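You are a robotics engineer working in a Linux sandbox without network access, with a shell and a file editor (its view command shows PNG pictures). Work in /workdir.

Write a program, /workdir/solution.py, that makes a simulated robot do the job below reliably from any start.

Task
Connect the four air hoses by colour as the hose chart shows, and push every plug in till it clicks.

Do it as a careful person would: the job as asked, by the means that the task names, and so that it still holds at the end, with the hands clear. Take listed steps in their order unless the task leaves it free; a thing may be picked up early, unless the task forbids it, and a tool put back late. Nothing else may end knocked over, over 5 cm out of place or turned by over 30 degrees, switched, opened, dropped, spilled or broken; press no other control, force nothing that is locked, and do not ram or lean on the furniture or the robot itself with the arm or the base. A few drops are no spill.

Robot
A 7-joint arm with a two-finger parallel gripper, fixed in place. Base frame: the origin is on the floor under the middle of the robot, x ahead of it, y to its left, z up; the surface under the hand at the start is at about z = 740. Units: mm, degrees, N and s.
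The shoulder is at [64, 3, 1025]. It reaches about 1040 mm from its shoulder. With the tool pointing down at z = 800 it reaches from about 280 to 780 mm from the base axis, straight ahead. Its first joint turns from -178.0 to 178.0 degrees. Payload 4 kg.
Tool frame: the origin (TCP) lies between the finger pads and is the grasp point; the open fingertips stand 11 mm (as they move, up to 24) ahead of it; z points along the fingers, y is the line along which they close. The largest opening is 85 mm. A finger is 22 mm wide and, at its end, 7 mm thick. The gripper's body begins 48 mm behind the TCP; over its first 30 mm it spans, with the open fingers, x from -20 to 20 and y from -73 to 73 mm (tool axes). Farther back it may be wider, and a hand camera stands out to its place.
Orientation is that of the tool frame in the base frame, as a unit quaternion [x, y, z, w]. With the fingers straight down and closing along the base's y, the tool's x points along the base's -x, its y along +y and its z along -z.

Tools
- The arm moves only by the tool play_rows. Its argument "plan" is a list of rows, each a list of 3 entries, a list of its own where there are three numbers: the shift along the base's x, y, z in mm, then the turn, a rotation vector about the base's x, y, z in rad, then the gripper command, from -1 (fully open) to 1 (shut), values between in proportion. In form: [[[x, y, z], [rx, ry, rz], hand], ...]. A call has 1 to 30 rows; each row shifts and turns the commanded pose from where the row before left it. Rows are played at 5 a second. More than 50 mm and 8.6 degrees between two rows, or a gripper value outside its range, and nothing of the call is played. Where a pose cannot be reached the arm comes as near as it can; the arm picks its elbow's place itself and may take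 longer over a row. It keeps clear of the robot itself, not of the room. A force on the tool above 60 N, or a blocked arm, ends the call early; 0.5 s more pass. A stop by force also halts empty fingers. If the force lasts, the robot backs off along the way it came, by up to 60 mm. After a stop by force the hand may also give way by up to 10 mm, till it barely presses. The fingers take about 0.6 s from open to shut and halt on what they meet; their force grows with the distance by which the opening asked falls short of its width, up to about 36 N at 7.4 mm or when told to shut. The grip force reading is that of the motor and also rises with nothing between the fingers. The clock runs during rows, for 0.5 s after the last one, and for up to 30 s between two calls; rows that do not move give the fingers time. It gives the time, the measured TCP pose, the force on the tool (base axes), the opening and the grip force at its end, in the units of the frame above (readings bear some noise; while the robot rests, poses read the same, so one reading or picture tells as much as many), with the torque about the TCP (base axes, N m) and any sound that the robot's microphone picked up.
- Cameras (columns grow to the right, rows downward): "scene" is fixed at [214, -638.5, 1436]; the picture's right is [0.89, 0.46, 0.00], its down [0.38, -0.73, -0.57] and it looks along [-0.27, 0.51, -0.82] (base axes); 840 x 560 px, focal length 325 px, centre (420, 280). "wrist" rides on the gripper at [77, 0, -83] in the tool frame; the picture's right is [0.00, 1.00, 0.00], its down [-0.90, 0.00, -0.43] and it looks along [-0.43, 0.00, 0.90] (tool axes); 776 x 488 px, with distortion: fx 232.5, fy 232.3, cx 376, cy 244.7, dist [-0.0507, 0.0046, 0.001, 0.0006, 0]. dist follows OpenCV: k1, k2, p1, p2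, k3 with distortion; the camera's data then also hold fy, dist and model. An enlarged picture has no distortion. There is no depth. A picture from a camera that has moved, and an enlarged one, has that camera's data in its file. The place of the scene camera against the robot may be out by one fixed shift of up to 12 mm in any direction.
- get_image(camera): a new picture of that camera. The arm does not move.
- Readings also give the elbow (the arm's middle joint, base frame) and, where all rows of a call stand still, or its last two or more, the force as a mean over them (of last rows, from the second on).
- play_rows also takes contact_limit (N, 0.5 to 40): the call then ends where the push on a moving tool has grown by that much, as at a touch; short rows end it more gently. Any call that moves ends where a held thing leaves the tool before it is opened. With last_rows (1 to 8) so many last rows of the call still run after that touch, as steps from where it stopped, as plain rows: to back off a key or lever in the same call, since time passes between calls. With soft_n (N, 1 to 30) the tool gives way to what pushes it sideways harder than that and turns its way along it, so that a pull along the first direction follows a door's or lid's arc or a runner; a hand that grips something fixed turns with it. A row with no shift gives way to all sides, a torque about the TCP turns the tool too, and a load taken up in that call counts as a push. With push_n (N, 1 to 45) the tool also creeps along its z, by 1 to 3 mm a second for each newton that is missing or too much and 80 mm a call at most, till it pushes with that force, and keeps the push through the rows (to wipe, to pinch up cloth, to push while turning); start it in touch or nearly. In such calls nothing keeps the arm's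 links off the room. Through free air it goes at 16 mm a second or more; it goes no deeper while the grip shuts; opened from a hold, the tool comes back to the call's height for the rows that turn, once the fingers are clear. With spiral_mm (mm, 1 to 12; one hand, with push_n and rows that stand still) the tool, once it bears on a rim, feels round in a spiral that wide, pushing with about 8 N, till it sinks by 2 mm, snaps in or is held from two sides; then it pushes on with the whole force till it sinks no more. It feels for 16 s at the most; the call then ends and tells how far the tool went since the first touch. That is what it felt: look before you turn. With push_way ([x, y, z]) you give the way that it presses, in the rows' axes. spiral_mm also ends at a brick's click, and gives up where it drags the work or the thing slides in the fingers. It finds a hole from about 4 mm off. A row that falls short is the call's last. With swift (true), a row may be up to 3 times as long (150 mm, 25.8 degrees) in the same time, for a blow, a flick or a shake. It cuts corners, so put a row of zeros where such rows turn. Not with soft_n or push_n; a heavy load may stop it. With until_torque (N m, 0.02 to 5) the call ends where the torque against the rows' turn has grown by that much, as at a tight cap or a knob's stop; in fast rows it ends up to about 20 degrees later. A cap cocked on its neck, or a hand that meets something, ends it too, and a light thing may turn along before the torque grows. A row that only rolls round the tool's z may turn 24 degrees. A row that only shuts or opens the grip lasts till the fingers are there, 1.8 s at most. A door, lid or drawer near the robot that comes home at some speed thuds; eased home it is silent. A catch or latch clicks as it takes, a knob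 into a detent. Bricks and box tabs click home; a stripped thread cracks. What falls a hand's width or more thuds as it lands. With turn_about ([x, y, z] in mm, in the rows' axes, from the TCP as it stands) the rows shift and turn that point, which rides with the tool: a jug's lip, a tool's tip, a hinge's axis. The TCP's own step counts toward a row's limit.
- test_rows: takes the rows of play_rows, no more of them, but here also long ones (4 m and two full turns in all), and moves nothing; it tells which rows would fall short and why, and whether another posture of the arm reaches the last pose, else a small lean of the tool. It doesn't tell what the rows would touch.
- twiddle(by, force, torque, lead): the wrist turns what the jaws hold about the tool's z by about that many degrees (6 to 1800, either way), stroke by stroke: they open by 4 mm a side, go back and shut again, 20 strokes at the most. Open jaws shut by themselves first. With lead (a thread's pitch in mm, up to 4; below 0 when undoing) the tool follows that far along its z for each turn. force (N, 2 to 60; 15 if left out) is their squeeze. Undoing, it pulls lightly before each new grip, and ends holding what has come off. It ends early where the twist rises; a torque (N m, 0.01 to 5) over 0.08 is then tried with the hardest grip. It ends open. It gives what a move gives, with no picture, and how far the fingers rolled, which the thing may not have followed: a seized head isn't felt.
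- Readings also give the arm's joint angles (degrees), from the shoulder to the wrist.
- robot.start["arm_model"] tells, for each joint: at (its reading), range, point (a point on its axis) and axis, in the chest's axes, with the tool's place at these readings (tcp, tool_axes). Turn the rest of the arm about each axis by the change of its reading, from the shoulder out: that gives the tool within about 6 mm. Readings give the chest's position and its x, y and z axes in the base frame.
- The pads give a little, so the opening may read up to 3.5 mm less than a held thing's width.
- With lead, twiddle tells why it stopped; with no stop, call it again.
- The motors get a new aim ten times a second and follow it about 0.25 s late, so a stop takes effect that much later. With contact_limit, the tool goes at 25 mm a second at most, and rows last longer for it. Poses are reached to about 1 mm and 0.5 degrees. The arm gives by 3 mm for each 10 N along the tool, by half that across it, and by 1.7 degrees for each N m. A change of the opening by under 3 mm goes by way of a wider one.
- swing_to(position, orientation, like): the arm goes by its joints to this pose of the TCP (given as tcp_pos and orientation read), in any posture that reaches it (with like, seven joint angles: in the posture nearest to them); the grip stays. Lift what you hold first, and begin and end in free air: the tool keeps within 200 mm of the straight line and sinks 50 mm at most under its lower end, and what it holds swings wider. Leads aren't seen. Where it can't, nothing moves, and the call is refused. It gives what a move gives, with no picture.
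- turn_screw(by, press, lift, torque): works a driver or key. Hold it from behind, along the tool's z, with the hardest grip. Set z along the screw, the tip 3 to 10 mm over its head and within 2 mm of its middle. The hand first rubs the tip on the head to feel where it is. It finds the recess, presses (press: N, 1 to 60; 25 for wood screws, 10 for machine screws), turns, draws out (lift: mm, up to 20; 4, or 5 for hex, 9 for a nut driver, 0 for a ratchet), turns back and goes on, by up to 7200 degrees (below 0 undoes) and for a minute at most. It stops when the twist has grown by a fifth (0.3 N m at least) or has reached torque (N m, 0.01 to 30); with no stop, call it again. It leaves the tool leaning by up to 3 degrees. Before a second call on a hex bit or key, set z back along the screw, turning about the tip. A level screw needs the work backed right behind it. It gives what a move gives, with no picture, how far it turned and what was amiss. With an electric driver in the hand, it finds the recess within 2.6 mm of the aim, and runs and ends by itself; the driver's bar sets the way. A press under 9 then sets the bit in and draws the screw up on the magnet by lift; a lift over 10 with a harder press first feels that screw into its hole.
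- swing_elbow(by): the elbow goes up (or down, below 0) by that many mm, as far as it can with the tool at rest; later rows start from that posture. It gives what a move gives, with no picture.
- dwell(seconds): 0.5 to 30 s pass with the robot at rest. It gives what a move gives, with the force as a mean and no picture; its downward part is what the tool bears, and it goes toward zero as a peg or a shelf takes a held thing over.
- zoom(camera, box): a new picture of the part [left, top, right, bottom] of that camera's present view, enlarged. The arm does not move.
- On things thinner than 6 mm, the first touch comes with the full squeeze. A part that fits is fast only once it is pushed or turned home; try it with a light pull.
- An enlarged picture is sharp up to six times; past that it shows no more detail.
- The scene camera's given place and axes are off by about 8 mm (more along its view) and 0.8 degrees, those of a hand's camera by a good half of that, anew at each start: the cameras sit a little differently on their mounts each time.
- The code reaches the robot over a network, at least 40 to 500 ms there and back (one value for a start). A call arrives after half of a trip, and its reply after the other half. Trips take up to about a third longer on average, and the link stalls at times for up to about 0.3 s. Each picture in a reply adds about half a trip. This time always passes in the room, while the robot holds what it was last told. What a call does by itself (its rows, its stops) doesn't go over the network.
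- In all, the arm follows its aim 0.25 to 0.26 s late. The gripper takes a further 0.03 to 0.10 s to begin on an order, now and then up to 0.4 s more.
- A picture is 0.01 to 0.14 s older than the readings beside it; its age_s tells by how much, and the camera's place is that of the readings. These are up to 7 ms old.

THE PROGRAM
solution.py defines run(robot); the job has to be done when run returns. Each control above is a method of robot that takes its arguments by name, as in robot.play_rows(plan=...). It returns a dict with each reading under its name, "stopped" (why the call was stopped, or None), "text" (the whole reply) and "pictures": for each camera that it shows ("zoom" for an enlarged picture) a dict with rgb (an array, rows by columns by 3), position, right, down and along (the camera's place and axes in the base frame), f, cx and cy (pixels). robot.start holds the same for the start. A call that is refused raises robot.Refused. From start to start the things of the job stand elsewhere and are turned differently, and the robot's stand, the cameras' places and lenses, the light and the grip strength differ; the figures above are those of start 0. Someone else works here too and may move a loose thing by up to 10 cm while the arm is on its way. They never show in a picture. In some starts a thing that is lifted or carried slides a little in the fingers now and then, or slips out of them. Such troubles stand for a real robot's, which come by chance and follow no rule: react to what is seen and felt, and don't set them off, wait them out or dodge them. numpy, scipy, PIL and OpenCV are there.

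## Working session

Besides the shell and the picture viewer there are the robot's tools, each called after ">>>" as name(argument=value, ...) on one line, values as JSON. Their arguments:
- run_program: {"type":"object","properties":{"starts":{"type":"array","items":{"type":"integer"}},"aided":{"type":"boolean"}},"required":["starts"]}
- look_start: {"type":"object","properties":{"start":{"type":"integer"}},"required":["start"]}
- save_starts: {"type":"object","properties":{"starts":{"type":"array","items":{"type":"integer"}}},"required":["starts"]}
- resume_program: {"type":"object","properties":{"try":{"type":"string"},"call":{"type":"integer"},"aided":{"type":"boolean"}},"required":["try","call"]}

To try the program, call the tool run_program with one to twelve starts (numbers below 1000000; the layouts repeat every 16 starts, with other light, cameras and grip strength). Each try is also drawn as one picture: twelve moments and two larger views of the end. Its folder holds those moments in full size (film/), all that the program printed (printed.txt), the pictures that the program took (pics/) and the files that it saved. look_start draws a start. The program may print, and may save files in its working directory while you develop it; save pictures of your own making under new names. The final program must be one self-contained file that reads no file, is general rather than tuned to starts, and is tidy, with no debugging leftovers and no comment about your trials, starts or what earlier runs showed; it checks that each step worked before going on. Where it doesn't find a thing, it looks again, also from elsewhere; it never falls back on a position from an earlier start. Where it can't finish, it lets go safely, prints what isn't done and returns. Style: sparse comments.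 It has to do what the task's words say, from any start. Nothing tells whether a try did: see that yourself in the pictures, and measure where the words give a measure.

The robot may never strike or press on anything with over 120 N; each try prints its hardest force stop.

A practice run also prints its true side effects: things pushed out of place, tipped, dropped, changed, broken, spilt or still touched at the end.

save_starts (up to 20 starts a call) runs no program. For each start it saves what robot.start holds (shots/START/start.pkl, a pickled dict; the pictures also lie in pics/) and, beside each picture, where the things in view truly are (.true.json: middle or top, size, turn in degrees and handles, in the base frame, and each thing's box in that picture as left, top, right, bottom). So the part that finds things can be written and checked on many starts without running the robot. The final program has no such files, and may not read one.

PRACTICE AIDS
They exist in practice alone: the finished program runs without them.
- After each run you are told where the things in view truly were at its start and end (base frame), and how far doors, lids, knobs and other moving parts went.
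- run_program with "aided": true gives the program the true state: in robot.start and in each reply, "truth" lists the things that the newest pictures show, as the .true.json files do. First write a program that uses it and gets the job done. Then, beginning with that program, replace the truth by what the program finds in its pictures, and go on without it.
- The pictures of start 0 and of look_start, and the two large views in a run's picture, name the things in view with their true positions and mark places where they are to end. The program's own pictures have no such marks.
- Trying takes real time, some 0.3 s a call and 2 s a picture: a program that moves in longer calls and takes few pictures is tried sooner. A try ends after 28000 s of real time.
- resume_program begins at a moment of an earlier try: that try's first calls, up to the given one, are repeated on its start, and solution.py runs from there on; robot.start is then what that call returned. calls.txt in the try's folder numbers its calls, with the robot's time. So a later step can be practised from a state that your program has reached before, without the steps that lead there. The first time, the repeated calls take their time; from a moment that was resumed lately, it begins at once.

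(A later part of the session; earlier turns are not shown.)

View /workdir/dev/t.png

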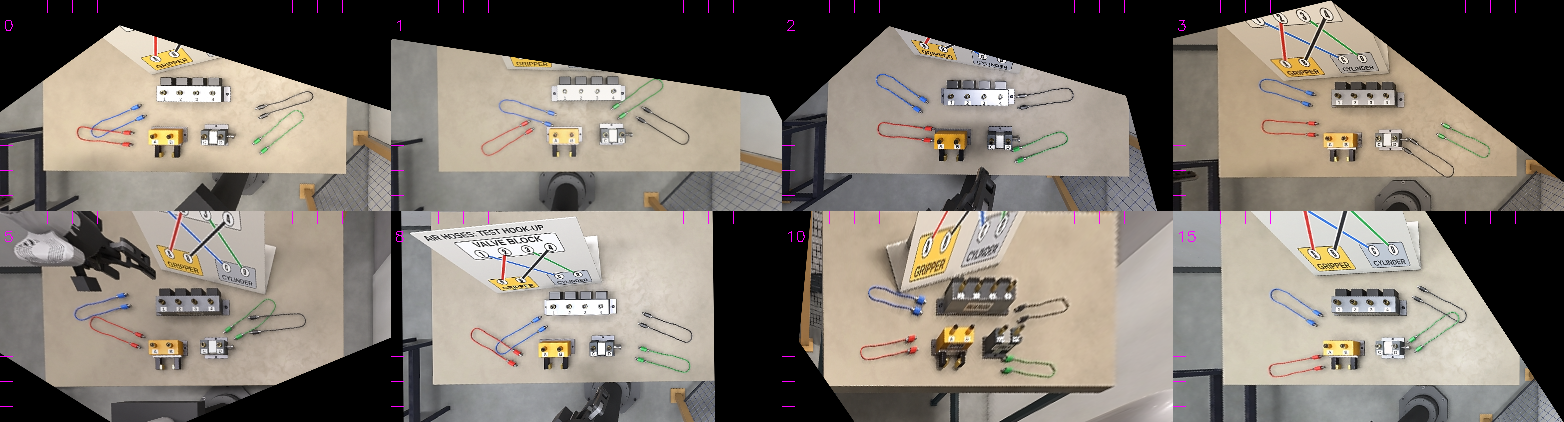

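```bash
cd /workdir && wc -l src/*.py && cat src/a_core.py src/b_move.py
```

```text
  408 src/a_core.py
  265 src/b_move.py
  324 src/c_survey.py
  244 src/d_sight.py
  303 src/e_plan.py
  433 src/f_work.py
 1977 total
"""Connect four air hoses as the hose chart shows and click every plug home."""
import functools
import itertools
from collections import namedtuple

import cv2
import numpy as np
from PIL import Image, ImageDraw, ImageFont
from scipy import ndimage
from scipy.optimize import least_squares, linear_sum_assignment
from scipy.sparse.csgraph import connected_components, dijkstra
from scipy.spatial import cKDTree
from scipy.spatial.transform import Rotation as Rot

UP = np.array([0., 0., 1.])
COLOURS = ("red", "green", "blue", "black")
VALVE, GRIPPER, CYLINDER = "1234", "AB", "CD"

# Sizes of the parts in mm. A plug's place is the middle of its hexagon.
TABLE_GUESS = 740.
PORT_HEIGHT, BLOCK_HEIGHT, PORT_PITCH, LABEL_OFFSET = 56.5, 42.5, 60., 25.
HEX_FLAT, HEX_CORNER, HEX_HALF = 7., 8.08, 12.
NOSE_RADIUS, NOSE_END, FERRULE_RADIUS, FERRULE_END = 4., 24., 4.5, -22.
CHART_WIDTH, CHART_HEIGHT, CHART_LEAN = 420., 305., np.radians(29)
CHART_CIRCLES = np.array([[x, 214.] for x in (-102, -34, 34, 102)]
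                         + [[x, 74.] for x in (-142, -74, 68, 136)])
# Boxes round the middle of a block's ports: left, right, front, back, height.
BLOCK_BOXES = {
    VALVE: [(-119, 119, -36, 22, 43), (-112, 112, 20, 52, 40), (-146, 146, -35, 28, 5)],
    GRIPPER: [(-55, 55, -41, 20, 43), (-42, 42, -88, -40, 34), (-71, 71, -35, 27, 5)],
    CYLINDER: [(-47, 47, -34, 20, 43), (46, 77, -12, 8, 32), (-47, 47, -46, 38, 5)],
}
FINGER_TIP, FINGER_HALF = 24., 11.
CAMERA = np.array([77., 0., -83.])
CAMERA_AXES = np.array([[0, -0.903, -0.429], [1, 0, 0], [0, -0.429, 0.903]])
CAMERA_AIM = np.array([-0.32, 0., 0.947])
SEATED, HOVER, TETHER, TAUT, ARCH, IN_THE_OPEN = 12., 22., 340., 250., 225., 85.
PLUG_WIDTHS, HOSE_WIDTHS = (11.5, 17.3), (0.9, 10.)
SURE, LIKELY = 0.6, 0.5

Pose = namedtuple("Pose", "p R")
# With a `lead`, it stands for a place on the hose that many mm behind the plug.
Plug = namedtuple("Plug", "centre axis roll score free lead", defaults=(0., 0., UP, 0.))
Way = namedtuple("Way", "cost poses postures approach")
Move = namedtuple("Move", "cost plug hold opening end easy twist port way", defaults=(0., None, None))


class Trouble(Exception):
    """A step did not work out."""


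def unit(v):
    v = np.asarray(v, float)
    return v / np.sqrt((v * v).sum(-1, keepdims=True) + 1e-18)


def dist(a, b):
    return np.linalg.norm(np.subtract(a, b), axis=-1)


def flat(v):
    return np.asarray(v, float) * [1, 1, 0]


def heading(deg):
    a = np.radians(deg)
    return np.stack([np.cos(a), np.sin(a), np.zeros_like(a)], -1)


def bearing(v):
    return np.degrees(np.arctan2(v[..., 1], v[..., 0]))


def wrap(deg):
    return (deg + 180) % 360 - 180


def angle_between(a, b):
    return np.degrees(np.arccos(np.clip(np.sum(unit(a) * unit(b), -1), -1, 1)))


def ramp(x, low, high):
    return np.clip((x - low) / (high - low), 0, 1)


def frame(z, x):
    z = unit(z)
    x = unit(x - z * (z @ x))
    return np.column_stack([x, np.cross(z, x), z])


def aimed(yaw, tilt):
    """Axes whose z leans by `tilt` from straight down towards the heading `yaw`; y is level."""
    s, c = np.sin(np.radians(tilt)), np.cos(np.radians(tilt))
    return frame(heading(yaw) * s - UP * c, heading(yaw) * c + UP * s)


def aim_of(R):
    yaw = bearing(np.cross(UP, R[:, 1]))
    return yaw, np.degrees(np.arctan2(R[:, 2] @ heading(yaw), -R[2, 2]))


def turn(axis, deg):
    return Rot.from_rotvec(unit(axis) * np.radians(deg)).as_matrix()


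def plane_turn(angle, i, j):
    m = np.zeros(np.shape(angle) + (3, 3))
    m[..., 3 - i - j, 3 - i - j] = 1
    m[..., i, i] = m[..., j, j] = np.cos(angle)
    m[..., j, i], m[..., i, j] = np.sin(angle), -np.sin(angle)
    return m


def rz(angle):
    return plane_turn(angle, 0, 1)


def ry(angle):
    return plane_turn(angle, 2, 0)


def rotation_between(Ra, Rb):
    return Rot.from_matrix(Rb @ Ra.T).as_rotvec()


def between(a, b, step=35., degrees=10.):
    """Poses on the straight way from a (left out) to b."""
    w = rotation_between(a.R, b.R)
    n = int(max(dist(a.p, b.p) / step, np.degrees(np.linalg.norm(w)) / degrees)) + 1
    return [Pose(a.p + (b.p - a.p) * t, Rot.from_rotvec(w * t).as_matrix() @ a.R)
            for t in np.arange(1, n + 1) / n]


def steps(length, step=40.):
    n = int(length / step) + 1
    return np.arange(1, n + 1) / n


def shifted(pose, by):
    return Pose(pose.p + by, pose.R)


def sample(image, uv):
    uv = np.clip(uv, -1e4, 1e4).astype(np.float32)
    return cv2.remap(image, uv[..., 0], uv[..., 1], cv2.INTER_LINEAR)


def grid(origin, right, up, half_w, half_h, step):
    """Points of a plane, laid out as a picture."""
    a = np.arange(-half_w, half_w + step / 2, step)[None, :, None]
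    b = np.arange(half_h, -half_h - step / 2, -step)[:, None, None]
    return origin + a * right + b * up


class View:
    """A picture with its camera; `mount` corrects how the camera sits on the hand."""

    def __init__(self, picture, hand=None, mount=np.zeros(6)):
        self.picture, self.hand, self.rgb = picture, hand, picture["rgb"]
        axes = np.column_stack([picture[k] for k in ("right", "down", "along")])
        self.pos = picture["position"] + axes @ mount[:3]
        self.axes = axes @ Rot.from_rotvec(mount[3:]).as_matrix()
        self.f = np.array([picture["f"], picture.get("fy", picture["f"])])
        self.centre = np.array([picture["cx"], picture["cy"]])
        self.dist = picture.get("dist")

    def remounted(self, mount):
        return View(self.picture, self.hand, mount)

    def depth(self, points):
        return (points - self.pos) @ self.axes[:, 2]

    def scale(self, points):
        return self.f[0] / np.maximum(self.depth(points), 1)

    def project(self, points):
        c = (points - self.pos) @ self.axes
        xy = c[..., :2] / np.maximum(c[..., 2:], 1e-3)
        if self.dist is not None:
            k1, k2, p1, p2, k3 = self.dist
            x, y = xy[..., 0], xy[..., 1]
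            r = np.minimum(x * x + y * y, 9)
            xy = np.stack([x * k + 2 * p1 * x * y + p2 * (r + 2 * x * x),
                           y * k + 2 * p2 * x * y + p1 * (r + 2 * y * y)], -1)
        return xy * self.f + self.centre

    def rays(self, uv):
        xy = (uv - self.centre) / self.f
        if self.dist is not None and len(xy):
            xy = cv2.undistortPoints(xy[:, None], np.eye(3), np.array(self.dist))[:, 0]
        return unit(np.column_stack([xy, np.ones(len(xy))]) @ self.axes.T)

    def cut(self, points):
        return sample(self.rgb, self.project(points))

    def unhidden(self, boxes=()):
        """Mask of the pixels that neither the hand nor the given boxes cover."""
        mask = np.ones(self.rgb.shape[:2], np.uint8)
        c = (self.hand[:, :3] - self.pos) @ self.axes
        balls = self.hand[(c[:, 2] > self.hand[:, 3]) & (c[:, 2] > 0.4 * np.linalg.norm(c, axis=1))]
        for uv, r in zip(self.project(balls[:, :3]), self.scale(balls[:, :3]) * balls[:, 3]):
            cv2.circle(mask, (int(uv[0]), int(uv[1])), int(1.15 * r + 1 + self.f[0] / 80), 0, -1)
        for centre, axes, half in boxes:
            points = centre + (np.array(list(itertools.product(np.linspace(-1, 1, 7), repeat=3))) * (half + 2)) @ axes.T
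            points = points[self.depth(points) > 0.35 * dist(points, self.pos)]
            if len(points):
                cv2.fillConvexPoly(mask, cv2.convexHull(self.project(points).astype(np.int32)), 0)
        return mask

    def sees(self, points, boxes=()):
        ahead = self.depth(points) > 0.35 * dist(points, self.pos)
        return (sample(self.unhidden(boxes), self.project(points)) > 0) & ahead


class Arm:
    """The arm as shoulder, elbow and wrist; exact enough to choose postures."""

    SWIVELS = np.arange(-90, 91, 10.)

    def __init__(self, start):
        model = start["arm_model"]
        points = np.array(model["point"]) + start["chest position"]
        self.shoulder = np.array([points[0, 0], points[0, 1], points[1, 2]])
        self.upper, self.fore = dist(points[3], points[1]), dist(points[5], points[3])
        self.hand = dist(model["tcp"], model["point"][5])
        self.low, self.high = np.array(model["range"]).T
        self.low[3] = 16

    def forward(self, q):
        q = np.radians(q)
        a = rz(q[..., 0]) @ ry(q[..., 1])
        b = a @ rz(-q[..., 2]) @ ry(q[..., 3])
        c = b @ rz(-q[..., 4]) @ ry(q[..., 5]) @ rz(np.pi - q[..., 6])
        elbow = self.shoulder + self.upper * a[..., 2]
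        wrist = elbow + self.fore * b[..., 2]
        return Pose(wrist + self.hand * c[..., 2], c), elbow, wrist

    def inverse(self, pose):
        """Postures that reach the pose, and how awkward each is."""
        d = pose.p - self.hand * pose.R[:, 2] - self.shoulder
        span = np.linalg.norm(d)
        bend = (span ** 2 - self.upper ** 2 - self.fore ** 2) / (2 * self.upper * self.fore)
        if abs(bend) >= 1:
            return np.zeros((0, 7)), np.zeros(0)
        d = d / span
        side = unit(np.cross(UP, d))
        swivel = np.radians(self.SWIVELS)[:, None]
        out = np.cos(swivel) * np.cross(d, side) + np.sin(swivel) * side
        c = (span ** 2 + self.upper ** 2 - self.fore ** 2) / (2 * span * self.upper)
        u = c * d + np.sqrt(1 - c * c) * out
        q1, q2 = np.arctan2(u[:, 1], u[:, 0]), np.arccos(u[:, 2])
        a = rz(q1) @ ry(q2)
        f = np.einsum("nij,ni->nj", a, span * d - self.upper * u)
        q3, q4 = -np.arctan2(f[:, 1], f[:, 0]), np.full(len(u), np.arccos(bend))
        m = (a @ rz(-q3) @ ry(q4)).transpose(0, 2, 1) @ pose.R
        q5, q6 = -np.arctan2(m[:, 1, 2], m[:, 0, 2]), np.arccos(np.clip(m[:, 2, 2], -1, 1))
        q7 = np.pi - np.arctan2(m[:, 2, 1], -m[:, 2, 0])
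        q = np.degrees(np.column_stack([q1, q2, q3, q4, q5, q6, q7]))
        q = wrap(np.vstack([q, q * [1, 1, 1, 1, 1, -1, 1] + [0, 0, 0, 0, 180, 0, 180]]))
        slack = np.minimum(q - self.low, self.high - q).min(1)
        cost = ((np.tile(self.SWIVELS, 2) / 55) ** 2 + 2 * ramp(slack, 22, 5)
                + 2 * ramp(abs(q[:, 5]), 25, 5) + 2 * ramp(abs(q[:, 2]), 90, 130))
        return q[slack > 5], cost[slack > 5]

    def reachable(self, pose):
        """The pose, moved in or out if the wrist would be too far or too near."""
        d = pose.p - self.hand * pose.R[:, 2] - self.shoulder
        span = np.clip(np.linalg.norm(d), 285, self.upper + self.fore - 18)
        return shifted(pose, unit(flat(d)) * np.sqrt(max(span ** 2 - d[2] ** 2, 0)) - flat(d))

    def links(self, q):
        _, elbow, wrist = self.forward(q)
        parts = [self.shoulder + (elbow - self.shoulder) * t for t in (0.7, 1)]
        parts += [elbow + (wrist - elbow) * t for t in (0.25, 0.5, 0.75)]
        centres = np.stack(parts, -2)
        return np.concatenate([centres, np.full(centres.shape[:-1] + (1,), 58.)], -1)


N_TIPS = 24


@functools.lru_cache(64)
def hand_model(width):
    """Spheres (x, y, z, radius) in the tool frame; the first N_TIPS are the pads."""
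    y = width / 2
    balls = [(x, s * (y + 3.5), z, 3.5)
             for s in (-1, 1) for x in (-7.5, 0, 7.5) for z in (20.5, 12, 3, -7)]
    for s in (-1, 1):
        balls += [(0, s * (y + 8), 6, 8), (0, s * (y + 10), -6, 10), (0, s * (y + 8), -24, 18),
                  (0, s * (y + 24), -24, 14), (0, s * (0.55 * y + 40), -44, 16),
                  (0, s * (0.25 * y + 51), -66, 16), (0, s * 24, -46, 19), (0, s * 26, -78, 22),
                  (-42, s * 12, -95, 15), (-42, s * 12, -112, 15),
                  (81, s * 9, -96, 19), (61, s * 30, -153, 19)]
    balls += [(0, 0, -66, 21), (52, 0, -113, 9), (61, 0, -153, 19), (0, 0, -122, 40),
              (0, 0, -165, 41), (0, 0, -210, 41), (0, 0, -255, 46), (0, 0, -310, 54)]
    return np.array(balls, float)


def plug_model(centre, axis):
    return np.array([[*(centre + s * axis), r]
                     for s, r in ((20, 4.5), (7, 8.3), (0, 8.3), (-7, 8.3), (-18, 5))])


def placed(balls, pose):
    centres = np.einsum("...ij,nj->...ni", pose.R, balls[:, :3]) + pose.p[..., None, :]
    return np.concatenate([centres, np.broadcast_to(balls[:, 3:], centres.shape[:-1] + (1,))], -1)


def stacked(poses):
    return Pose(np.array([q.p for q in poses]), np.array([q.R for q in poses]))


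class World:
    """What is known of the bench, for keeping clear of it."""

    def __init__(self, shoulder):
        self.shoulder, self.table = shoulder, TABLE_GUESS
        self.ports, self.seated, self.traces, self.boxes, self.chart_boxes = {}, {}, {}, [], []
        self.chart = self.middle = self.right = self.back = self.hoses = None

    def set_ports(self, ports, back):
        self.ports = ports
        self.middle = np.mean(list(ports.values()), 0)
        self.table = self.middle[2] - PORT_HEIGHT
        self.back, self.right = back, np.cross(back, UP)
        self.boxes = []
        for names, boxes in BLOCK_BOXES.items():
            row = np.array([ports[n] for n in names])
            right = unit(flat(row[-1] - row[0]))
            axes = frame(UP, right * np.sign(right @ self.right))
            foot = row.mean(0) - PORT_HEIGHT * UP
            for x0, x1, y0, y1, h in boxes:
                self.boxes.append((foot + axes @ [(x0 + x1) / 2, (y0 + y1) / 2, h / 2], axes,
                                   np.array([x1 - x0, y1 - y0, h]) / 2))

    def set_chart(self, chart):
        self.chart = foot, right, up = chart
        self.chart_boxes = [
            (foot + up * CHART_HEIGHT / 2, frame(up, right), np.array([CHART_WIDTH / 2 + 8, 9, CHART_HEIGHT / 2 + 8])),
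            (foot + np.cross(UP, right) * 115 + UP * 30, frame(UP, right), np.array([CHART_WIDTH / 2 + 8, 85, 30]))]

    def gap(self, balls, table=True, skip=None):
        """Distance of each sphere from the hard things, but for the port `skip`."""
        p = balls[..., :3].reshape(-1, 3)
        posts = np.array([[*self.shoulder + 60 * UP, 70]] + [
            [*top[:2], top[2] + 40 * (name in self.seated), 9.5] for name, top in self.ports.items() if name != skip])
        out = np.hypot(p[:, :1] - posts[:, 0], p[:, 1:2] - posts[:, 1]) - posts[:, 3]
        d = np.hypot(np.maximum(out, 0), np.maximum(p[:, 2:] - posts[:, 2], 0)).min(1)
        if self.boxes:
            centres, axes, halves = (np.array(v) for v in zip(*self.boxes, *self.chart_boxes))
            e = abs((p - centres[:, None]) @ axes) - halves[:, None]
            outside = np.maximum(e, 0)
            inside = np.minimum(np.maximum(np.maximum(e[..., 0], e[..., 1]), e[..., 2]), 0)
            d = np.minimum(d, (np.sqrt(np.einsum("bni,bni->bn", outside, outside)) + inside).min(0))
        if table:
            d = np.minimum(d, p[:, 2] - self.table)
        return d.reshape(balls.shape[:-1]) - balls[..., 3]

    def plug_in(self, name, colour):
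        """Note a seated plug; a finished hose counts as an upright arch till it is seen again."""
        other = self.anchor(colour)
        self.seated[name] = colour
        if other is not None:
            t = np.linspace(0, np.pi, 60)[:, None]
            span = flat(self.ports[name] - other)
            self.traces[colour] = other + span * (1 - np.cos(t)) / 2 + UP * (ARCH - 34) * np.sin(t)

    def room_at(self, point):
        return float(self.gap(np.r_[point, 0], table=False))

    def floor_under(self, point, reach):
        """The height of the table or of the highest block within reach of a place."""
        return max([self.table] + [centre[2] + half[2] for centre, axes, half in self.boxes
                                   if (abs((point - centre) @ axes) < half + reach)[:2].all()])

    def hemmed_in(self, plugs):
        """The plugs, the one with the least room round it first."""
        return sorted(plugs, key=lambda plug: self.room_at(plug.centre))

    def outward(self, place):
        return self.right * (1 if (place - self.middle) @ self.right > 0 else -1)

    def anchor(self, colour):
        """Where the hose leaves its seated plug, if it has one."""
        tops = [self.ports[name] + (SEATED - FERRULE_END) * UP for name, c in self.seated.items() if c == colour]
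        return tops[0] if tops else None

    def hose_gap(self, balls):
        if self.hoses is None:
            return np.full(balls.shape[:-1], 1e3)
        return np.minimum(self.hoses.query(balls[..., :3], distance_upper_bound=120)[0], 120) - balls[..., 3]

    def mind_hoses(self, colour=None, plug=None):
        """Choose the traced hoses to keep clear of: all but one colour, or all but one plug of it."""
        parts = [np.zeros((0, 3))] + [p for c, p in self.traces.items() if c != colour]
        if plug is not None and colour in self.traces:
            own, reach = self.traces[colour], 30 if plug.lead else 17
            along = np.clip((own - plug.centre) @ plug.axis, -reach, reach)
            parts.append(own[dist(own, plug.centre + along[:, None] * plug.axis) > (18 if plug.lead else 12)])
        points = np.vstack(parts)
        self.hoses = cKDTree(points) if len(points) else None

    def top_near(self, place, reach):
        """The height of the highest hose or block within reach of a place."""
        points = np.vstack([self.middle] + list(self.traces.values()))
        return max(points[dist(flat(points), flat(place)) < reach, 2].max(initial=0), self.middle[2] + 35)


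class Mover:
    """Moves the arm, works the fingers and takes pictures."""

    def __init__(self, robot):
        self.robot, self.start, self.state = robot, robot.start, robot.start
        self.arm = Arm(robot.start)
        self.world = World(self.arm.shoulder)
        self.opening = robot.start["width"]
        self.mount = np.zeros(6)
        self.sounds = []

    @property
    def pose(self):
        return Pose(np.array(self.state["tcp_pos"]), Rot.from_quat(self.state["orientation"]).as_matrix())

    @property
    def joints(self):
        return np.array(self.state["joint angles"])

    @property
    def width(self):
        return self.state["width"]

    @property
    def force(self):
        return np.array(self.state["contact_force"])

    def call(self, control, **arguments):
        try:
            reply = getattr(self.robot, control)(**arguments)
        except self.robot.Refused as refusal:
            trace(control, arguments, {"refused": refusal})  # dbg
            raise Trouble(f"{control} was refused: {refusal}") from None
        if "heard" in reply:
            self.sounds.append(str(reply["heard"]))
        if "tcp_pos" in reply:
            self.state = reply
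        trace(control, arguments, reply)  # dbg
        return reply

    def row(self, shift=(0, 0, 0), rotation=(0, 0, 0)):
        return [[float(v) for v in shift], [float(v) for v in rotation],
                float(np.clip(1 - 2 * self.opening / 85, -1, 1))]

    def grip(self, opening):
        self.opening = opening
        self.call("play_rows", plan=[self.row()] * 2)

    def glide(self, poses, limit=None, step=40.):
        """Go straight from pose to pose; false if something stopped the arm."""
        rows, last = [], self.pose
        for goal in poses:
            for pose in between(last, goal, step, 7.):
                rows.append(self.row(pose.p - last.p, rotation_between(last.R, pose.R)))
                last = pose
        options = {} if limit is None else {"contact_limit": limit}
        for i in range(0, len(rows), 30):
            reply = self.call("play_rows", plan=rows[i:i + 30], **options)
            if reply["stopped"] or "out of reach" in reply["text"]:
                return False
        return True

    def trim(self, pose, tolerance):
        for _ in range(2):
            if dist(self.pose.p, pose.p) > tolerance:
                self.glide([pose], 4)

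    def settle(self, pose):
        """Make up the last few millimetres to a pose; the joints do that more exactly than rows."""
        self.trim(pose, 4)
        if 0.5 < dist(self.pose.p, pose.p) < 6:
            try:
                self.swing(pose, self.joints)
            except Trouble:
                self.trim(pose, 1.5)

    def swing(self, pose, q):
        reply = self.call("swing_to", position=[float(v) for v in pose.p], like=[float(v) for v in q],
                          orientation=[float(v) for v in Rot.from_matrix(pose.R).as_quat()])
        if reply["stopped"]:
            raise Trouble(f"the arm was stopped: {reply['stopped']}")

    def postures(self, pose):
        q, cost = self.arm.inverse(pose)
        if len(q):
            links = self.arm.links(q)
            keep = self.world.gap(links).min(1) > 15
            keep &= (links[:, 1, :3] - self.arm.shoulder) @ unit(flat(pose.p - self.arm.shoulder)) > -60
            q, cost = q[keep], cost[keep]
        return q, cost

    def track(self, poses, start, pull=1.):
        """The cheapest smooth run of postures along the poses, with its cost; None if there is none."""
        layers, total = [], None
        for pose in poses:
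            q, cost = self.postures(pose)
            if not len(q):
                return None
            if total is None:
                total, parent = cost + pull * abs(q - start).max(1) / 60, None
            else:
                change = q[:, None] - layers[-1][0]
                steps = total + (change ** 2).sum(2) / 1500 + 1e4 * (abs(change).max(2) > 38)
                total, parent = steps.min(1) + cost * 4 / len(poses), steps.argmin(1)
            layers.append((q, parent))
            if total.min() >= 1e4:
                return None
        i, run = total.argmin(), []
        for q, parent in reversed(layers):
            run.append(q[i])
            i = None if parent is None else parent[i]
        return run[::-1], total.min()

    def follow(self, poses, run, tries=1):
        """Glide along tracked poses, putting the elbow back where it strays; returns how many were passed.

        After a touch it goes on, up to `tries` times in all, unless something keeps pulling.
        """
        done = 0
        while done < len(poses) and tries:
            part = poses[done:done + 4]
            if self.glide(part, 4):
                done += len(part)
                if run and done < len(poses) and abs(self.joints - run[done - 1]).max() > 25:
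                    self.mend_posture(part[-1], run[done - 1])
            else:
                note("stopped", self.state["stopped"], self.force, self.width)  # dbg
                done += int(np.argmin([dist(self.pose.p, pose.p) for pose in part]))
                tries -= 1
                if np.linalg.norm(self.force) > 3 or self.width < 0.5:
                    break
        return done

    def mend_posture(self, pose, q):
        if self.swing_margin(self.joints, q, hoses=False) > 0:
            try:
                self.swing(pose, q)
            except Trouble:
                pass

    def pursue(self, poses, tries):
        """Follow poses for which no postures were planned; true if the last is reached."""
        run = self.track(poses, self.joints, 6)
        return self.follow(poses, run and run[0], tries) == len(poses)

    def swing_margin(self, a, b, hoses=True):
        """How much room is to spare when the joints go evenly from a to b."""
        q = np.linspace(a, b, int(abs(b - a).max() / 3) + 2)
        pose = self.arm.forward(q)[0]
        hand = placed(hand_model(self.width), pose)
        balls = np.concatenate([hand, self.arm.links(q)], 1)
        room = self.world.gap(balls).min(1)
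        if hoses:
            room = np.minimum(room, self.world.hose_gap(balls).min(1) + 8)
        if self.world.chart is None:
            room = np.minimum(room, (hand[..., 2] - hand[..., 3]).min(1) - self.world.table - 245)
        moved = np.minimum(dist(pose.p, pose.p[0]), dist(pose.p, pose.p[-1]))
        need = np.minimum(min(room[0], room[-1]) - 4 + 0.15 * moved, 28)
        return (room - need).min()

    def route(self, goal, q):
        """Postures by way of which the arm gets to q through free air."""
        def raised(pose, near, height):
            if height == 0:
                return [near]
            for inward in (0, 70, 140):
                pull = unit(flat(self.arm.shoulder - pose.p))
                options, cost = self.postures(shifted(pose, UP * height + pull * inward))
                if len(options):
                    return [near, options[(abs(options - near).max(1) / 25 + cost).argmin()]]
            return None

        best, heights = None, (0, 70, 150, 260)
        for h0, h1 in sorted(itertools.product(heights, heights), key=sum):
            out, back = raised(self.pose, self.joints, h0), raised(goal, q, h1)
            if out is None or back is None:
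                continue
            way = out + back[::-1]
            legs = list(zip(way, way[1:]))
            margin = min(self.swing_margin(a, b) for a, b in legs)
            if margin > 0:
                return way
            hard = min(self.swing_margin(a, b, hoses=False) for a, b in legs)
            margin += 10 * min(hard, 0)
            if hard > -8 and (best is None or margin > best[0]):
                best = margin, way
        if best is None:
            raise Trouble("no free way for the arm")
        return best[1]

    def travel(self, goal, q):
        way = self.route(goal, q)
        stops = []
        for a, b in zip(way, way[1:]):
            stops += list(np.linspace(a, b, int(abs(b - a).max() / 75) + 2)[1:])
        for stop in stops[:-1]:
            self.swing(self.arm.forward(stop)[0], stop)
        self.swing(goal, q)

    def go_to_any(self, choices):
        """Travel to the handiest of the (pose, cost) choices that has room."""
        ranked = []
        for pose, extra in sorted(choices, key=lambda choice: choice[1]):
            if len(ranked) >= 120:
                break
            q, cost = self.postures(pose)
            if not len(q):
                continue
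            hand = placed(hand_model(self.width), pose)
            if self.world.gap(hand).min() < 35 or self.world.hose_gap(hand).min() < 25:
                continue
            cost = cost + extra + abs(q - self.joints).max(1) / 45
            ranked.append((cost.min(), pose, q[cost.argmin()]))
        for _, pose, q in sorted(ranked, key=lambda r: r[0])[:8]:
            try:
                return self.travel(pose, q)
            except Trouble as trouble:
                note("travel:", trouble)  # dbg
                continue
        raise Trouble("no free place to look from")

    def look_at(self, target, distances, way=-UP, facing=None, floor=0., show=None):
        """Put the camera where it sees the target along `way`, the fingers above `floor`.

        It is turned so that the hand hides few of the points `show`.
        """
        choices = []
        for k, distance in enumerate(distances):
            for lean, side in [(0, 0)] + [(12, s) for s in range(0, 360, 90)]:
                sight = turn(heading(side), lean) @ unit(way)
                eye = target - sight * distance
                for yaw in range(0, 360, 20):
                    R = frame(sight, heading(yaw)) @ frame(CAMERA_AIM, np.array([1., 0, 0])).T
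                    place = eye - R @ CAMERA
                    pose = self.arm.reachable(Pose(np.r_[place[:2], max(place[2], floor)], R))
                    wrong = dist(pose.p, place) / 12 + (0 if facing is None else abs(wrap(yaw - facing)) / 10)
                    if show is not None:
                        x, y, z = (((show - pose.p) @ R - CAMERA) @ CAMERA_AXES).T
                        hidden = (y > 0.06 * z + 0.75 * np.maximum(abs(x) - 0.3 * z, 0)) | (abs(y) > 0.9 * z)
                        wrong += 8 * np.mean(hidden | (abs(x) > 1.35 * z))
                    choices.append((pose, 1.5 * k + lean / 10 + wrong))
        self.go_to_any(choices)

    def view(self, reply):
        picture = next(iter(reply["pictures"].values()))
        return View(picture, placed(hand_model(self.width), self.pose), self.mount)

    def picture(self):
        return self.view(self.call("get_image", camera="wrist"))

    def zoom(self, points, margin):
        """An enlarged picture of the points with `margin` mm round them."""
        start = Pose(np.array(self.start["tcp_pos"]), Rot.from_quat(self.start["orientation"]).as_matrix())
        points = np.atleast_2d(points)
        then = (points - self.pose.p) @ self.pose.R @ start.R.T + start.p
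        lens = View(self.start["pictures"]["wrist"], None, self.mount)
        uv, pad = lens.project(then), margin * lens.scale(then)[:, None]
        size = np.array(lens.rgb.shape[1::-1])
        low, high = np.clip((uv - pad).min(0), 0, size), np.clip((uv + pad).max(0), 0, size)
        half = size / 2 * np.clip(((high - low) / size).max(), 1 / 6.5, 1)
        middle = np.clip((low + high) / 2, half, size - half)
        box = [int(v) for v in np.r_[middle - half, middle + half]]
        return self.view(self.call("zoom", camera="wrist", box=box))
```

```bash
cd /workdir && cat src/e_plan.py
```

```text
def holding(lean, flip, back):
    """A plug in the tool frame: its middle and axes (free side, across, nose).

    With `lean` 0 the fingers come square to its axis; with 55 they come from over its tail.
    `flip` says on which side the camera is, `back` how much nearer to the tail they grip.
    """
    s, c = np.sin(np.radians(lean)), np.cos(np.radians(lean))
    nose, free = np.array([flip * c, 0, s]), np.array([flip * s, 0, -c])
    depth = FINGER_TIP * c + FINGER_HALF * abs(s) - 6
    return Pose((16 * s + back) * nose - depth * free, frame(nose, free))


def tool_for(hold, centre, axes):
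    R = axes @ hold.R.T
    return Pose(centre - R @ hold.p, R)


def axes_of(plug):
    return frame(plug.axis, plug.free)


def twisting(deg):
    """The cost of turning a held end by so much more than suits its hose."""
    return (deg / 80) ** 2


def taut_height(place, anchor):
    return anchor[2] + np.sqrt(np.maximum(TAUT ** 2 - dist(flat(place), flat(anchor)) ** 2, 0))


class Planner:
    """Chooses grips and ways; costs are about 1 for each thing that is a bit awkward."""

    # A plug for a port is gripped so far back that the fingers clear the port's rim.
    GRIPS = [(lean, flip, back) for lean, back in ((55, 0), (45, 2.5), (35, 4.5), (22, 4), (10, 3.5))
             for flip in (1, -1)]
    LOOSE_GRIPS = list(itertools.product((50, 30, 0, -25, -45), (1, -1), (0, 6, -4)))
    HOSE_GRIPS = list(itertools.product((0, 25, -25), (1, -1), (0,)))

    def __init__(self, mover):
        self.mover, self.world = mover, mover.world
        self.failed, self.jammed, self.laid = [], [], []

    def failures_near(self, place, reach):
        return sum(dist(centre, place) < reach for centre, _ in self.failed)

    def crowding(self, balls):
        """How deep the spheres press into hoses."""
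        depth = np.maximum(6 - self.world.hose_gap(balls), 0)
        return np.sqrt(depth.max()) * 0.5 + depth.max(-1).mean() / 12

    def awkwardness(self, *poses):
        return np.mean([self.mover.postures(pose)[1].min(initial=np.inf) for pose in poses])

    def pick_cost(self, hold, opening, plug):
        world, pose = self.world, tool_for(hold, plug.centre, axes_of(plug))
        way = placed(hand_model(opening), pose) + np.outer([0, 15, 35, 70], [0, 0, 1, 0])[:, None]
        slack = 0 if plug.lead else np.clip(HEX_FLAT + 1 - world.room_at(plug.centre), 0, 4)
        room, height = world.gap(way, table=False) + slack, way[..., 2] - way[..., 3] - world.table
        pads, rest = room[:, :N_TIPS].min(), min(room[:, N_TIPS:].min(), height[:, N_TIPS:].min())
        if pads < 0.5 or rest < 2.5 or height.min() < -1.5:
            return np.inf
        closing = np.array([placed(hand_model(w)[:N_TIPS], pose) for w in np.linspace(8, opening, 4)])
        pinch = 7 * ramp(world.hose_gap(closing).min(), 4, 1)
        tight = 2 * ramp(pads, 4, 0.5) + 2 * ramp(rest, 8, 2.5)
        return pinch + tight + self.crowding(way[:, N_TIPS:]) + self.awkwardness(pose, shifted(pose, 30 * UP))

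    def picks(self, colour, plug, grips):
        """(cost, hold, opening) for each of the grips in which the plug can be taken."""
        self.world.mind_hoses(colour, plug)
        found = {}
        for grip in grips:
            hold = holding(*grip)
            cost, opening = min((self.pick_cost(hold, w, plug) + (28 - w) / 6, w) for w in (28, 22))
            cost += sum(1 + 2 * (angle_between(nose, hold.R[:, 2]) < 15)
                        for centre, nose in self.failed if dist(centre, plug.centre) < 15)
            if np.isfinite(cost):
                found[grip] = cost, hold, opening
        return found

    def seat(self, hold, name, yaw):
        return tool_for(hold, self.world.ports[name] + SEATED * UP, aimed(yaw, 0))

    def seat_cost(self, hold, name, yaw):
        pose = self.seat(hold, name, yaw)
        way = [shifted(pose, by) for by in (0, 25 * UP, 55 * UP, -20 * pose.R[:, 2], -40 * pose.R[:, 2])]
        hand = placed(hand_model(26), stacked(way))
        room = self.world.gap(hand, skip=name).min()
        if room < 6:
            return np.inf
        tried = sum(2 * ramp(abs(wrap(yaw - before)), 50, 10) for port, before in self.jammed if port == name)
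        return 2 * ramp(room, 13, 6) + tried + self.crowding(hand) + self.awkwardness(way[0], way[2], way[4])

    def seats(self, colour, name):
        """For each grip, (cost, yaw) of the ways to put a plug into a port."""
        self.world.mind_hoses(colour)
        found = {}
        for grip in self.GRIPS:
            costs = [(self.seat_cost(holding(*grip), name, yaw) + (55 - grip[0]) / 22, yaw)
                     for yaw in np.arange(0, 360, 10.)]
            found[grip] = sorted(c for c in costs if np.isfinite(c[0]))
        return found

    def way_up(self, pose, height, upright, first):
        """Poses that lead out by `first` and up to a height, with the tool turning upright or not."""
        (yaw, tilt), low = aim_of(pose.R), pose.p + first
        rise = max(height - low[2], 10)
        return [Pose(low, pose.R)] + [
            self.mover.arm.reachable(Pose(low + UP * rise * t, aimed(yaw, tilt * (1 - upright * t))))
            for t in steps(max(rise, 3 * abs(tilt) * upright))]

    def way_across(self, a, b, swing, anchor):
        """Poses from a to b; past an anchor they rise to keep its hose taut, and turn with it."""
        t = np.linspace(0, 1, 200)
        yaw, tilt = aim_of(a.R)
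        course = np.column_stack([np.linspace(a.p, b.p, 200), yaw + swing * t, tilt + (aim_of(b.R)[1] - tilt) * t])
        if anchor is not None:
            around = np.degrees(np.unwrap(np.radians(bearing(course[:, :3] - anchor))))
            course[:, 2] = np.maximum(course[:, 2], taut_height(course[:, :3], anchor))
            course[:, 3] += around - np.linspace(around[0], around[-1], 200)
        change = np.diff(course, axis=0)
        gone = np.r_[0, np.cumsum(np.maximum(dist(change[:, :3], 0), 3 * abs(change[:, 3:]).sum(1)))]
        picked = np.column_stack([np.interp(gone[-1] * steps(gone[-1]), gone, x) for x in course.T])
        return [self.mover.arm.reachable(Pose(row[:3], aimed(*row[3:]))) for row in picked]

    def departures(self, plug):
        """(cost, shift) of the ways to start along the table before a held end is lifted."""
        world = self.world
        if plug.lead:
            costs = (0, 0.4, 1.2)[::-1 if self.failures_near(plug.centre, 130) % 2 else 1]
            return [(cost, world.outward(plug.centre) * far + 14 * UP) for cost, far in zip(costs, (110, 60, 0))]
        # A nose that may lie under something is drawn back first.
        return [(0, -15 * plug.axis * (world.room_at(plug.centre + NOSE_END * plug.axis) < 6))]

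    def variants(self, move, start, anchor):
        """The ways to try for a move, the cheapest first."""
        extra = wrap(aim_of(move.end.R)[0] - aim_of(start.R)[0] - move.easy)
        extras = [extra] + [extra - 360 * np.sign(extra)] * int(abs(extra) > 120)
        if move.port is None:
            heights = [(abs(rise - 0.5 * move.plug.lead) / 150, rise, None) for rise in (30, 70, 120, 180)]
        else:
            heights = [(rise / 150 + 2 * (anchor is not None), rise, None) for rise in (100, 135, 175, 220)]
            heights += [(rise / 150, rise, anchor) for rise in (100, 175, 220) if anchor is not None]
        found = [(high + twisting(x) + leave + 0.1 * (1 - a + b) + 0.5 * side, rise, taut, x + move.easy, first, a, b, side)
                 for (high, rise, taut), x, (leave, first), a, b, side in itertools.product(
                     heights, extras, self.departures(move.plug), (1, 0), (0, 1), (0, 1) if move.port else (0,))]
        return sorted(found, key=lambda variant: variant[0])

    def carry(self, colour, move, worst):
        """The best Way for a move that costs less than `worst`, or None."""
        world, plug, end, best = self.world, move.plug, move.end, None
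        world.mind_hoses(colour)
        anchor, start = world.anchor(colour), tool_for(move.hold, plug.centre, axes_of(plug))
        model = np.vstack([hand_model(16), plug_model(move.hold.p, move.hold.R[:, 2])])
        aside = (end.R @ move.hold.R)[:, 0] * 60 - 18 * UP
        for cost, rise, taut, swing, first, upright_a, upright_b, side in self.variants(move, start, anchor):
            if cost + 0.8 > worst:
                break
            tops = [max(world.middle[2] + rise, 0 if taut is None else taut_height(pose.p, taut)) for pose in (start, end)]
            slide = between(start, shifted(start, first + 4 * UP))
            up = self.way_up(start, tops[0], upright_a, 30 * UP + first)
            down = self.way_up(end, tops[1], upright_b, 30 * UP + side * aside)[::-1]
            poses = up + self.way_across(up[-1], down[0], swing, taut) + down[1:] + [shifted(end, 12 * UP)] * side
            if len(slide) > 1 and world.gap(placed(model, stacked(slide)), table=False).min() < 2:
                continue
            balls = placed(model, stacked(poses))
            room = world.gap(balls).min(1)
            if (room < np.minimum(12, min(room[0], room[-1]) - 1)).any():
                continue
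            if anchor is not None:
                stretch = dist(balls[:, -1, :3], anchor).max()
                if stretch > max(TETHER - 0.8 * plug.lead, dist(plug.centre + 30 * UP, anchor) + 8):
                    continue
            cost += 2 * self.crowding(balls[len(up) - 1:-1] + [0, 0, 0, 8]) + ramp(room[1:-1].min(), 30, 12)
            poses = [*slide, *poses, end]
            run = cost + 0.8 < worst and self.mover.track(poses, self.mover.joints, 0.3)
            if run and cost + run[1] / 4 < worst:
                above = self.way_up(start, world.middle[2] + min(rise, 135), upright_a, 30 * UP)
                rising = self.mover.track(above, run[0][0], 6)
                if rising:
                    worst = cost + run[1] / 4
                    best = Way(worst, poses, run[0], (above[::-1], rising[0][::-1]))
        return best

    def best_move(self, colour, moves):
        best = None
        for k, move in enumerate(sorted(moves, key=lambda m: m.cost + m.twist)[:40]):
            if best and (move.cost + move.twist + 1.2 > best.cost or k > 12):
                break
            way = self.carry(colour, move, best.cost - move.cost if best else np.inf)
            if way:
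                best = move._replace(cost=move.cost + way.cost, way=way)
        return best

    def inner_side(self, colour, plug, others):
        """The level direction from a plug towards the other leg of its hose, or None."""
        across = np.cross(UP, plug.axis)
        points = [other.centre for other in others] or self.world.traces[colour]
        return across * np.sign(across @ (np.mean(points, 0) - plug.centre)) if len(points) else None

    def unwinding(self, colour, plug, place):
        """The turn about the upright after which a plug, brought to a place, points away from its anchor."""
        anchor, points = self.world.anchor(colour), self.world.traces[colour]
        away = bearing(plug.centre - anchor)
        turn_round = wrap(away - bearing(plug.axis))
        if abs(turn_round) > 120 and len(points):
            side = np.sign(np.cross(anchor - plug.centre, points.mean(0) - plug.centre)[2])
            turn_round -= 360 * side * (np.sign(turn_round) == side)
        return turn_round + wrap(bearing(place - anchor) - away)

    def easy_swing(self, colour, plug, others, names):
        """The turn about the upright that suits the hose as the plug goes to the first of the free ports."""
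        ports = [self.world.ports[name] for name in names]
        if len(ports) == 1:
            return self.unwinding(colour, plug, ports[0])
        # The hose's bend is to face the second port, and a little the side where its other end lies.
        inner = self.inner_side(colour, plug, others)
        facing = unit(ports[1] - ports[0]) + 0.6 * self.world.outward(plug.centre)
        return 0. if inner is None else wrap(bearing(facing) - bearing(inner))

    def direct(self, colour, plugs, names, seats):
        """The best way to take a plug and put it straight into the first port, or None; and what the port alone costs."""
        moves, least = [], np.inf
        for plug in plugs:
            others = [p for p in plugs if p is not plug]
            easy = self.easy_swing(colour, plug, others, names)
            left = sum(5 * ramp(self.world.room_at(p.centre), IN_THE_OPEN, 30) for p in others)
            picks = self.picks(colour, plug, self.GRIPS)
            for grip, ways in seats.items():
                ranked = sorted([(more, twisting(wrap(yaw - bearing(plug.axis) - easy)), yaw) for more, yaw in ways],
                                key=lambda way: way[0] + way[1])
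                for k, (more, twist, yaw) in enumerate(ranked[:9:2]):
                    least = min(least, more + twist)
                    if grip in picks:
                        cost, hold, opening = picks[grip]
                        end = shifted(self.seat(hold, names[0], yaw), HOVER * UP)
                        moves.append(Move(cost + more + left + k / 20, plug, hold, opening, end, easy, twist, names[0]))
        return self.best_move(colour, moves), least

    def crosses(self, colour, line):
        """Whether a line passes over a hose of another colour that has a loose end."""
        loose = [p for c, p in self.world.traces.items() if c != colour and len(p)
                 and list(self.world.seated.values()).count(c) < 2]
        return bool(loose) and cKDTree(flat(np.vstack(loose))).query(flat(line))[0].min() < 14

    def resting_places(self, colour, plug, others, port, seats):
        """(cost, plug) of places beside the blocks from which a plug goes easily into a port."""
        world, places = self.world, []
        world.mind_hoses(colour)
        anchor = world.anchor(colour)
        for u, v in itertools.product((-390, -350, -310, -270, -230, 230, 270, 310, 350, 390), range(-140, 141, 40)):
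            centre = flat(world.middle) + world.right * u + world.back * v + UP * (world.table + HEX_FLAT)
            cost = dist(centre, plug.centre) / 150 + 4 * ramp(world.room_at(centre), IN_THE_OPEN + 15, 55)
            if anchor is not None:
                if dist(centre, anchor) > TETHER - 35:
                    continue
                cost += 3 * self.crosses(colour, np.linspace(anchor, centre, 30)[6:])
                cost += 2 * ramp(dist(centre, anchor), 240, 120) + angle_between(flat(port - anchor), flat(centre - anchor)) / 120
            for other in others:
                cost += 4 * ramp((centre - other.centre) @ self.inner_side(colour, other, [plug]), 45, 0)
            for way in heading(np.arange(0, 360, 30.)):
                around = np.array([[*(centre + s * way), 0] for s in (-60, -30, 0, 30)])
                more = 3 * ramp(world.hose_gap(around).min(), 40, 10)
                more += angle_between(way, flat(plug.axis)) / (60 if anchor is None else 200)
                more += sum(2 * ramp(dist(centre, tried.centre), 90, 40) * ramp(angle_between(way, tried.axis), 70, 30)
                            for tried in self.laid)
                if anchor is not None:
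                    more += angle_between(way, flat(centre - anchor)) / 40
                if world.gap(around, table=False).min() > 25:
                    places.append((cost + more, Plug(centre, way)))
        ease = {grip: ways[0][0] for grip, ways in seats.items() if ways}
        grips, rated = sorted(ease, key=ease.get)[:7], []
        for cost, place in sorted(places, key=lambda p: p[0])[:60]:
            askew = [place._replace(axis=turn(UP, off) @ place.axis) for off in (-12, 12)]
            later = min([ease[grip] + max(self.pick_cost(holding(*grip), 28, p) for p in askew) for grip in grips],
                        default=0)
            rated.append((cost + min(later, 12), place))
            if len(rated) >= 20 and min(r[0] for r in rated) < cost + 4:
                break
        rated.sort(key=lambda p: p[0])
        return [(cost - rated[0][0], place) for cost, place in rated[:8]]

    def shift(self, colour, holds, places):
        """The best way to take a plug, or its hose, and lay it at one of the places, or None."""
        moves = []
        for plug in holds:
            picks = self.picks(colour, plug, self.HOSE_GRIPS if plug.lead else self.LOOSE_GRIPS)
            picks = [(cost + abs(lean) / 60 + abs(back) / 4 + plug.lead / 50, hold, opening)
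                     for (lean, _, back), (cost, hold, opening) in picks.items()]
            self.world.mind_hoses(colour)
            for (cost, hold, opening), (more, place) in itertools.product(
                    sorted(picks, key=lambda p: p[0])[:6], places):
                place = place._replace(centre=place.centre - 0.7 * plug.lead * place.axis)
                more += self.pick_cost(hold, 26, place)
                anchor, easy = self.world.anchor(colour), wrap(bearing(place.axis) - bearing(plug.axis))
                if anchor is not None:
                    easy = self.unwinding(colour, plug, place.centre) + wrap(bearing(place.axis) - bearing(place.centre - anchor))
                if np.isfinite(more):
                    end = tool_for(hold, place.centre + 10 * UP, axes_of(place))
                    moves.append(Move(cost + more + abs(easy) / 150, plug, hold, opening, end, easy))
        return self.best_move(colour, moves)
```

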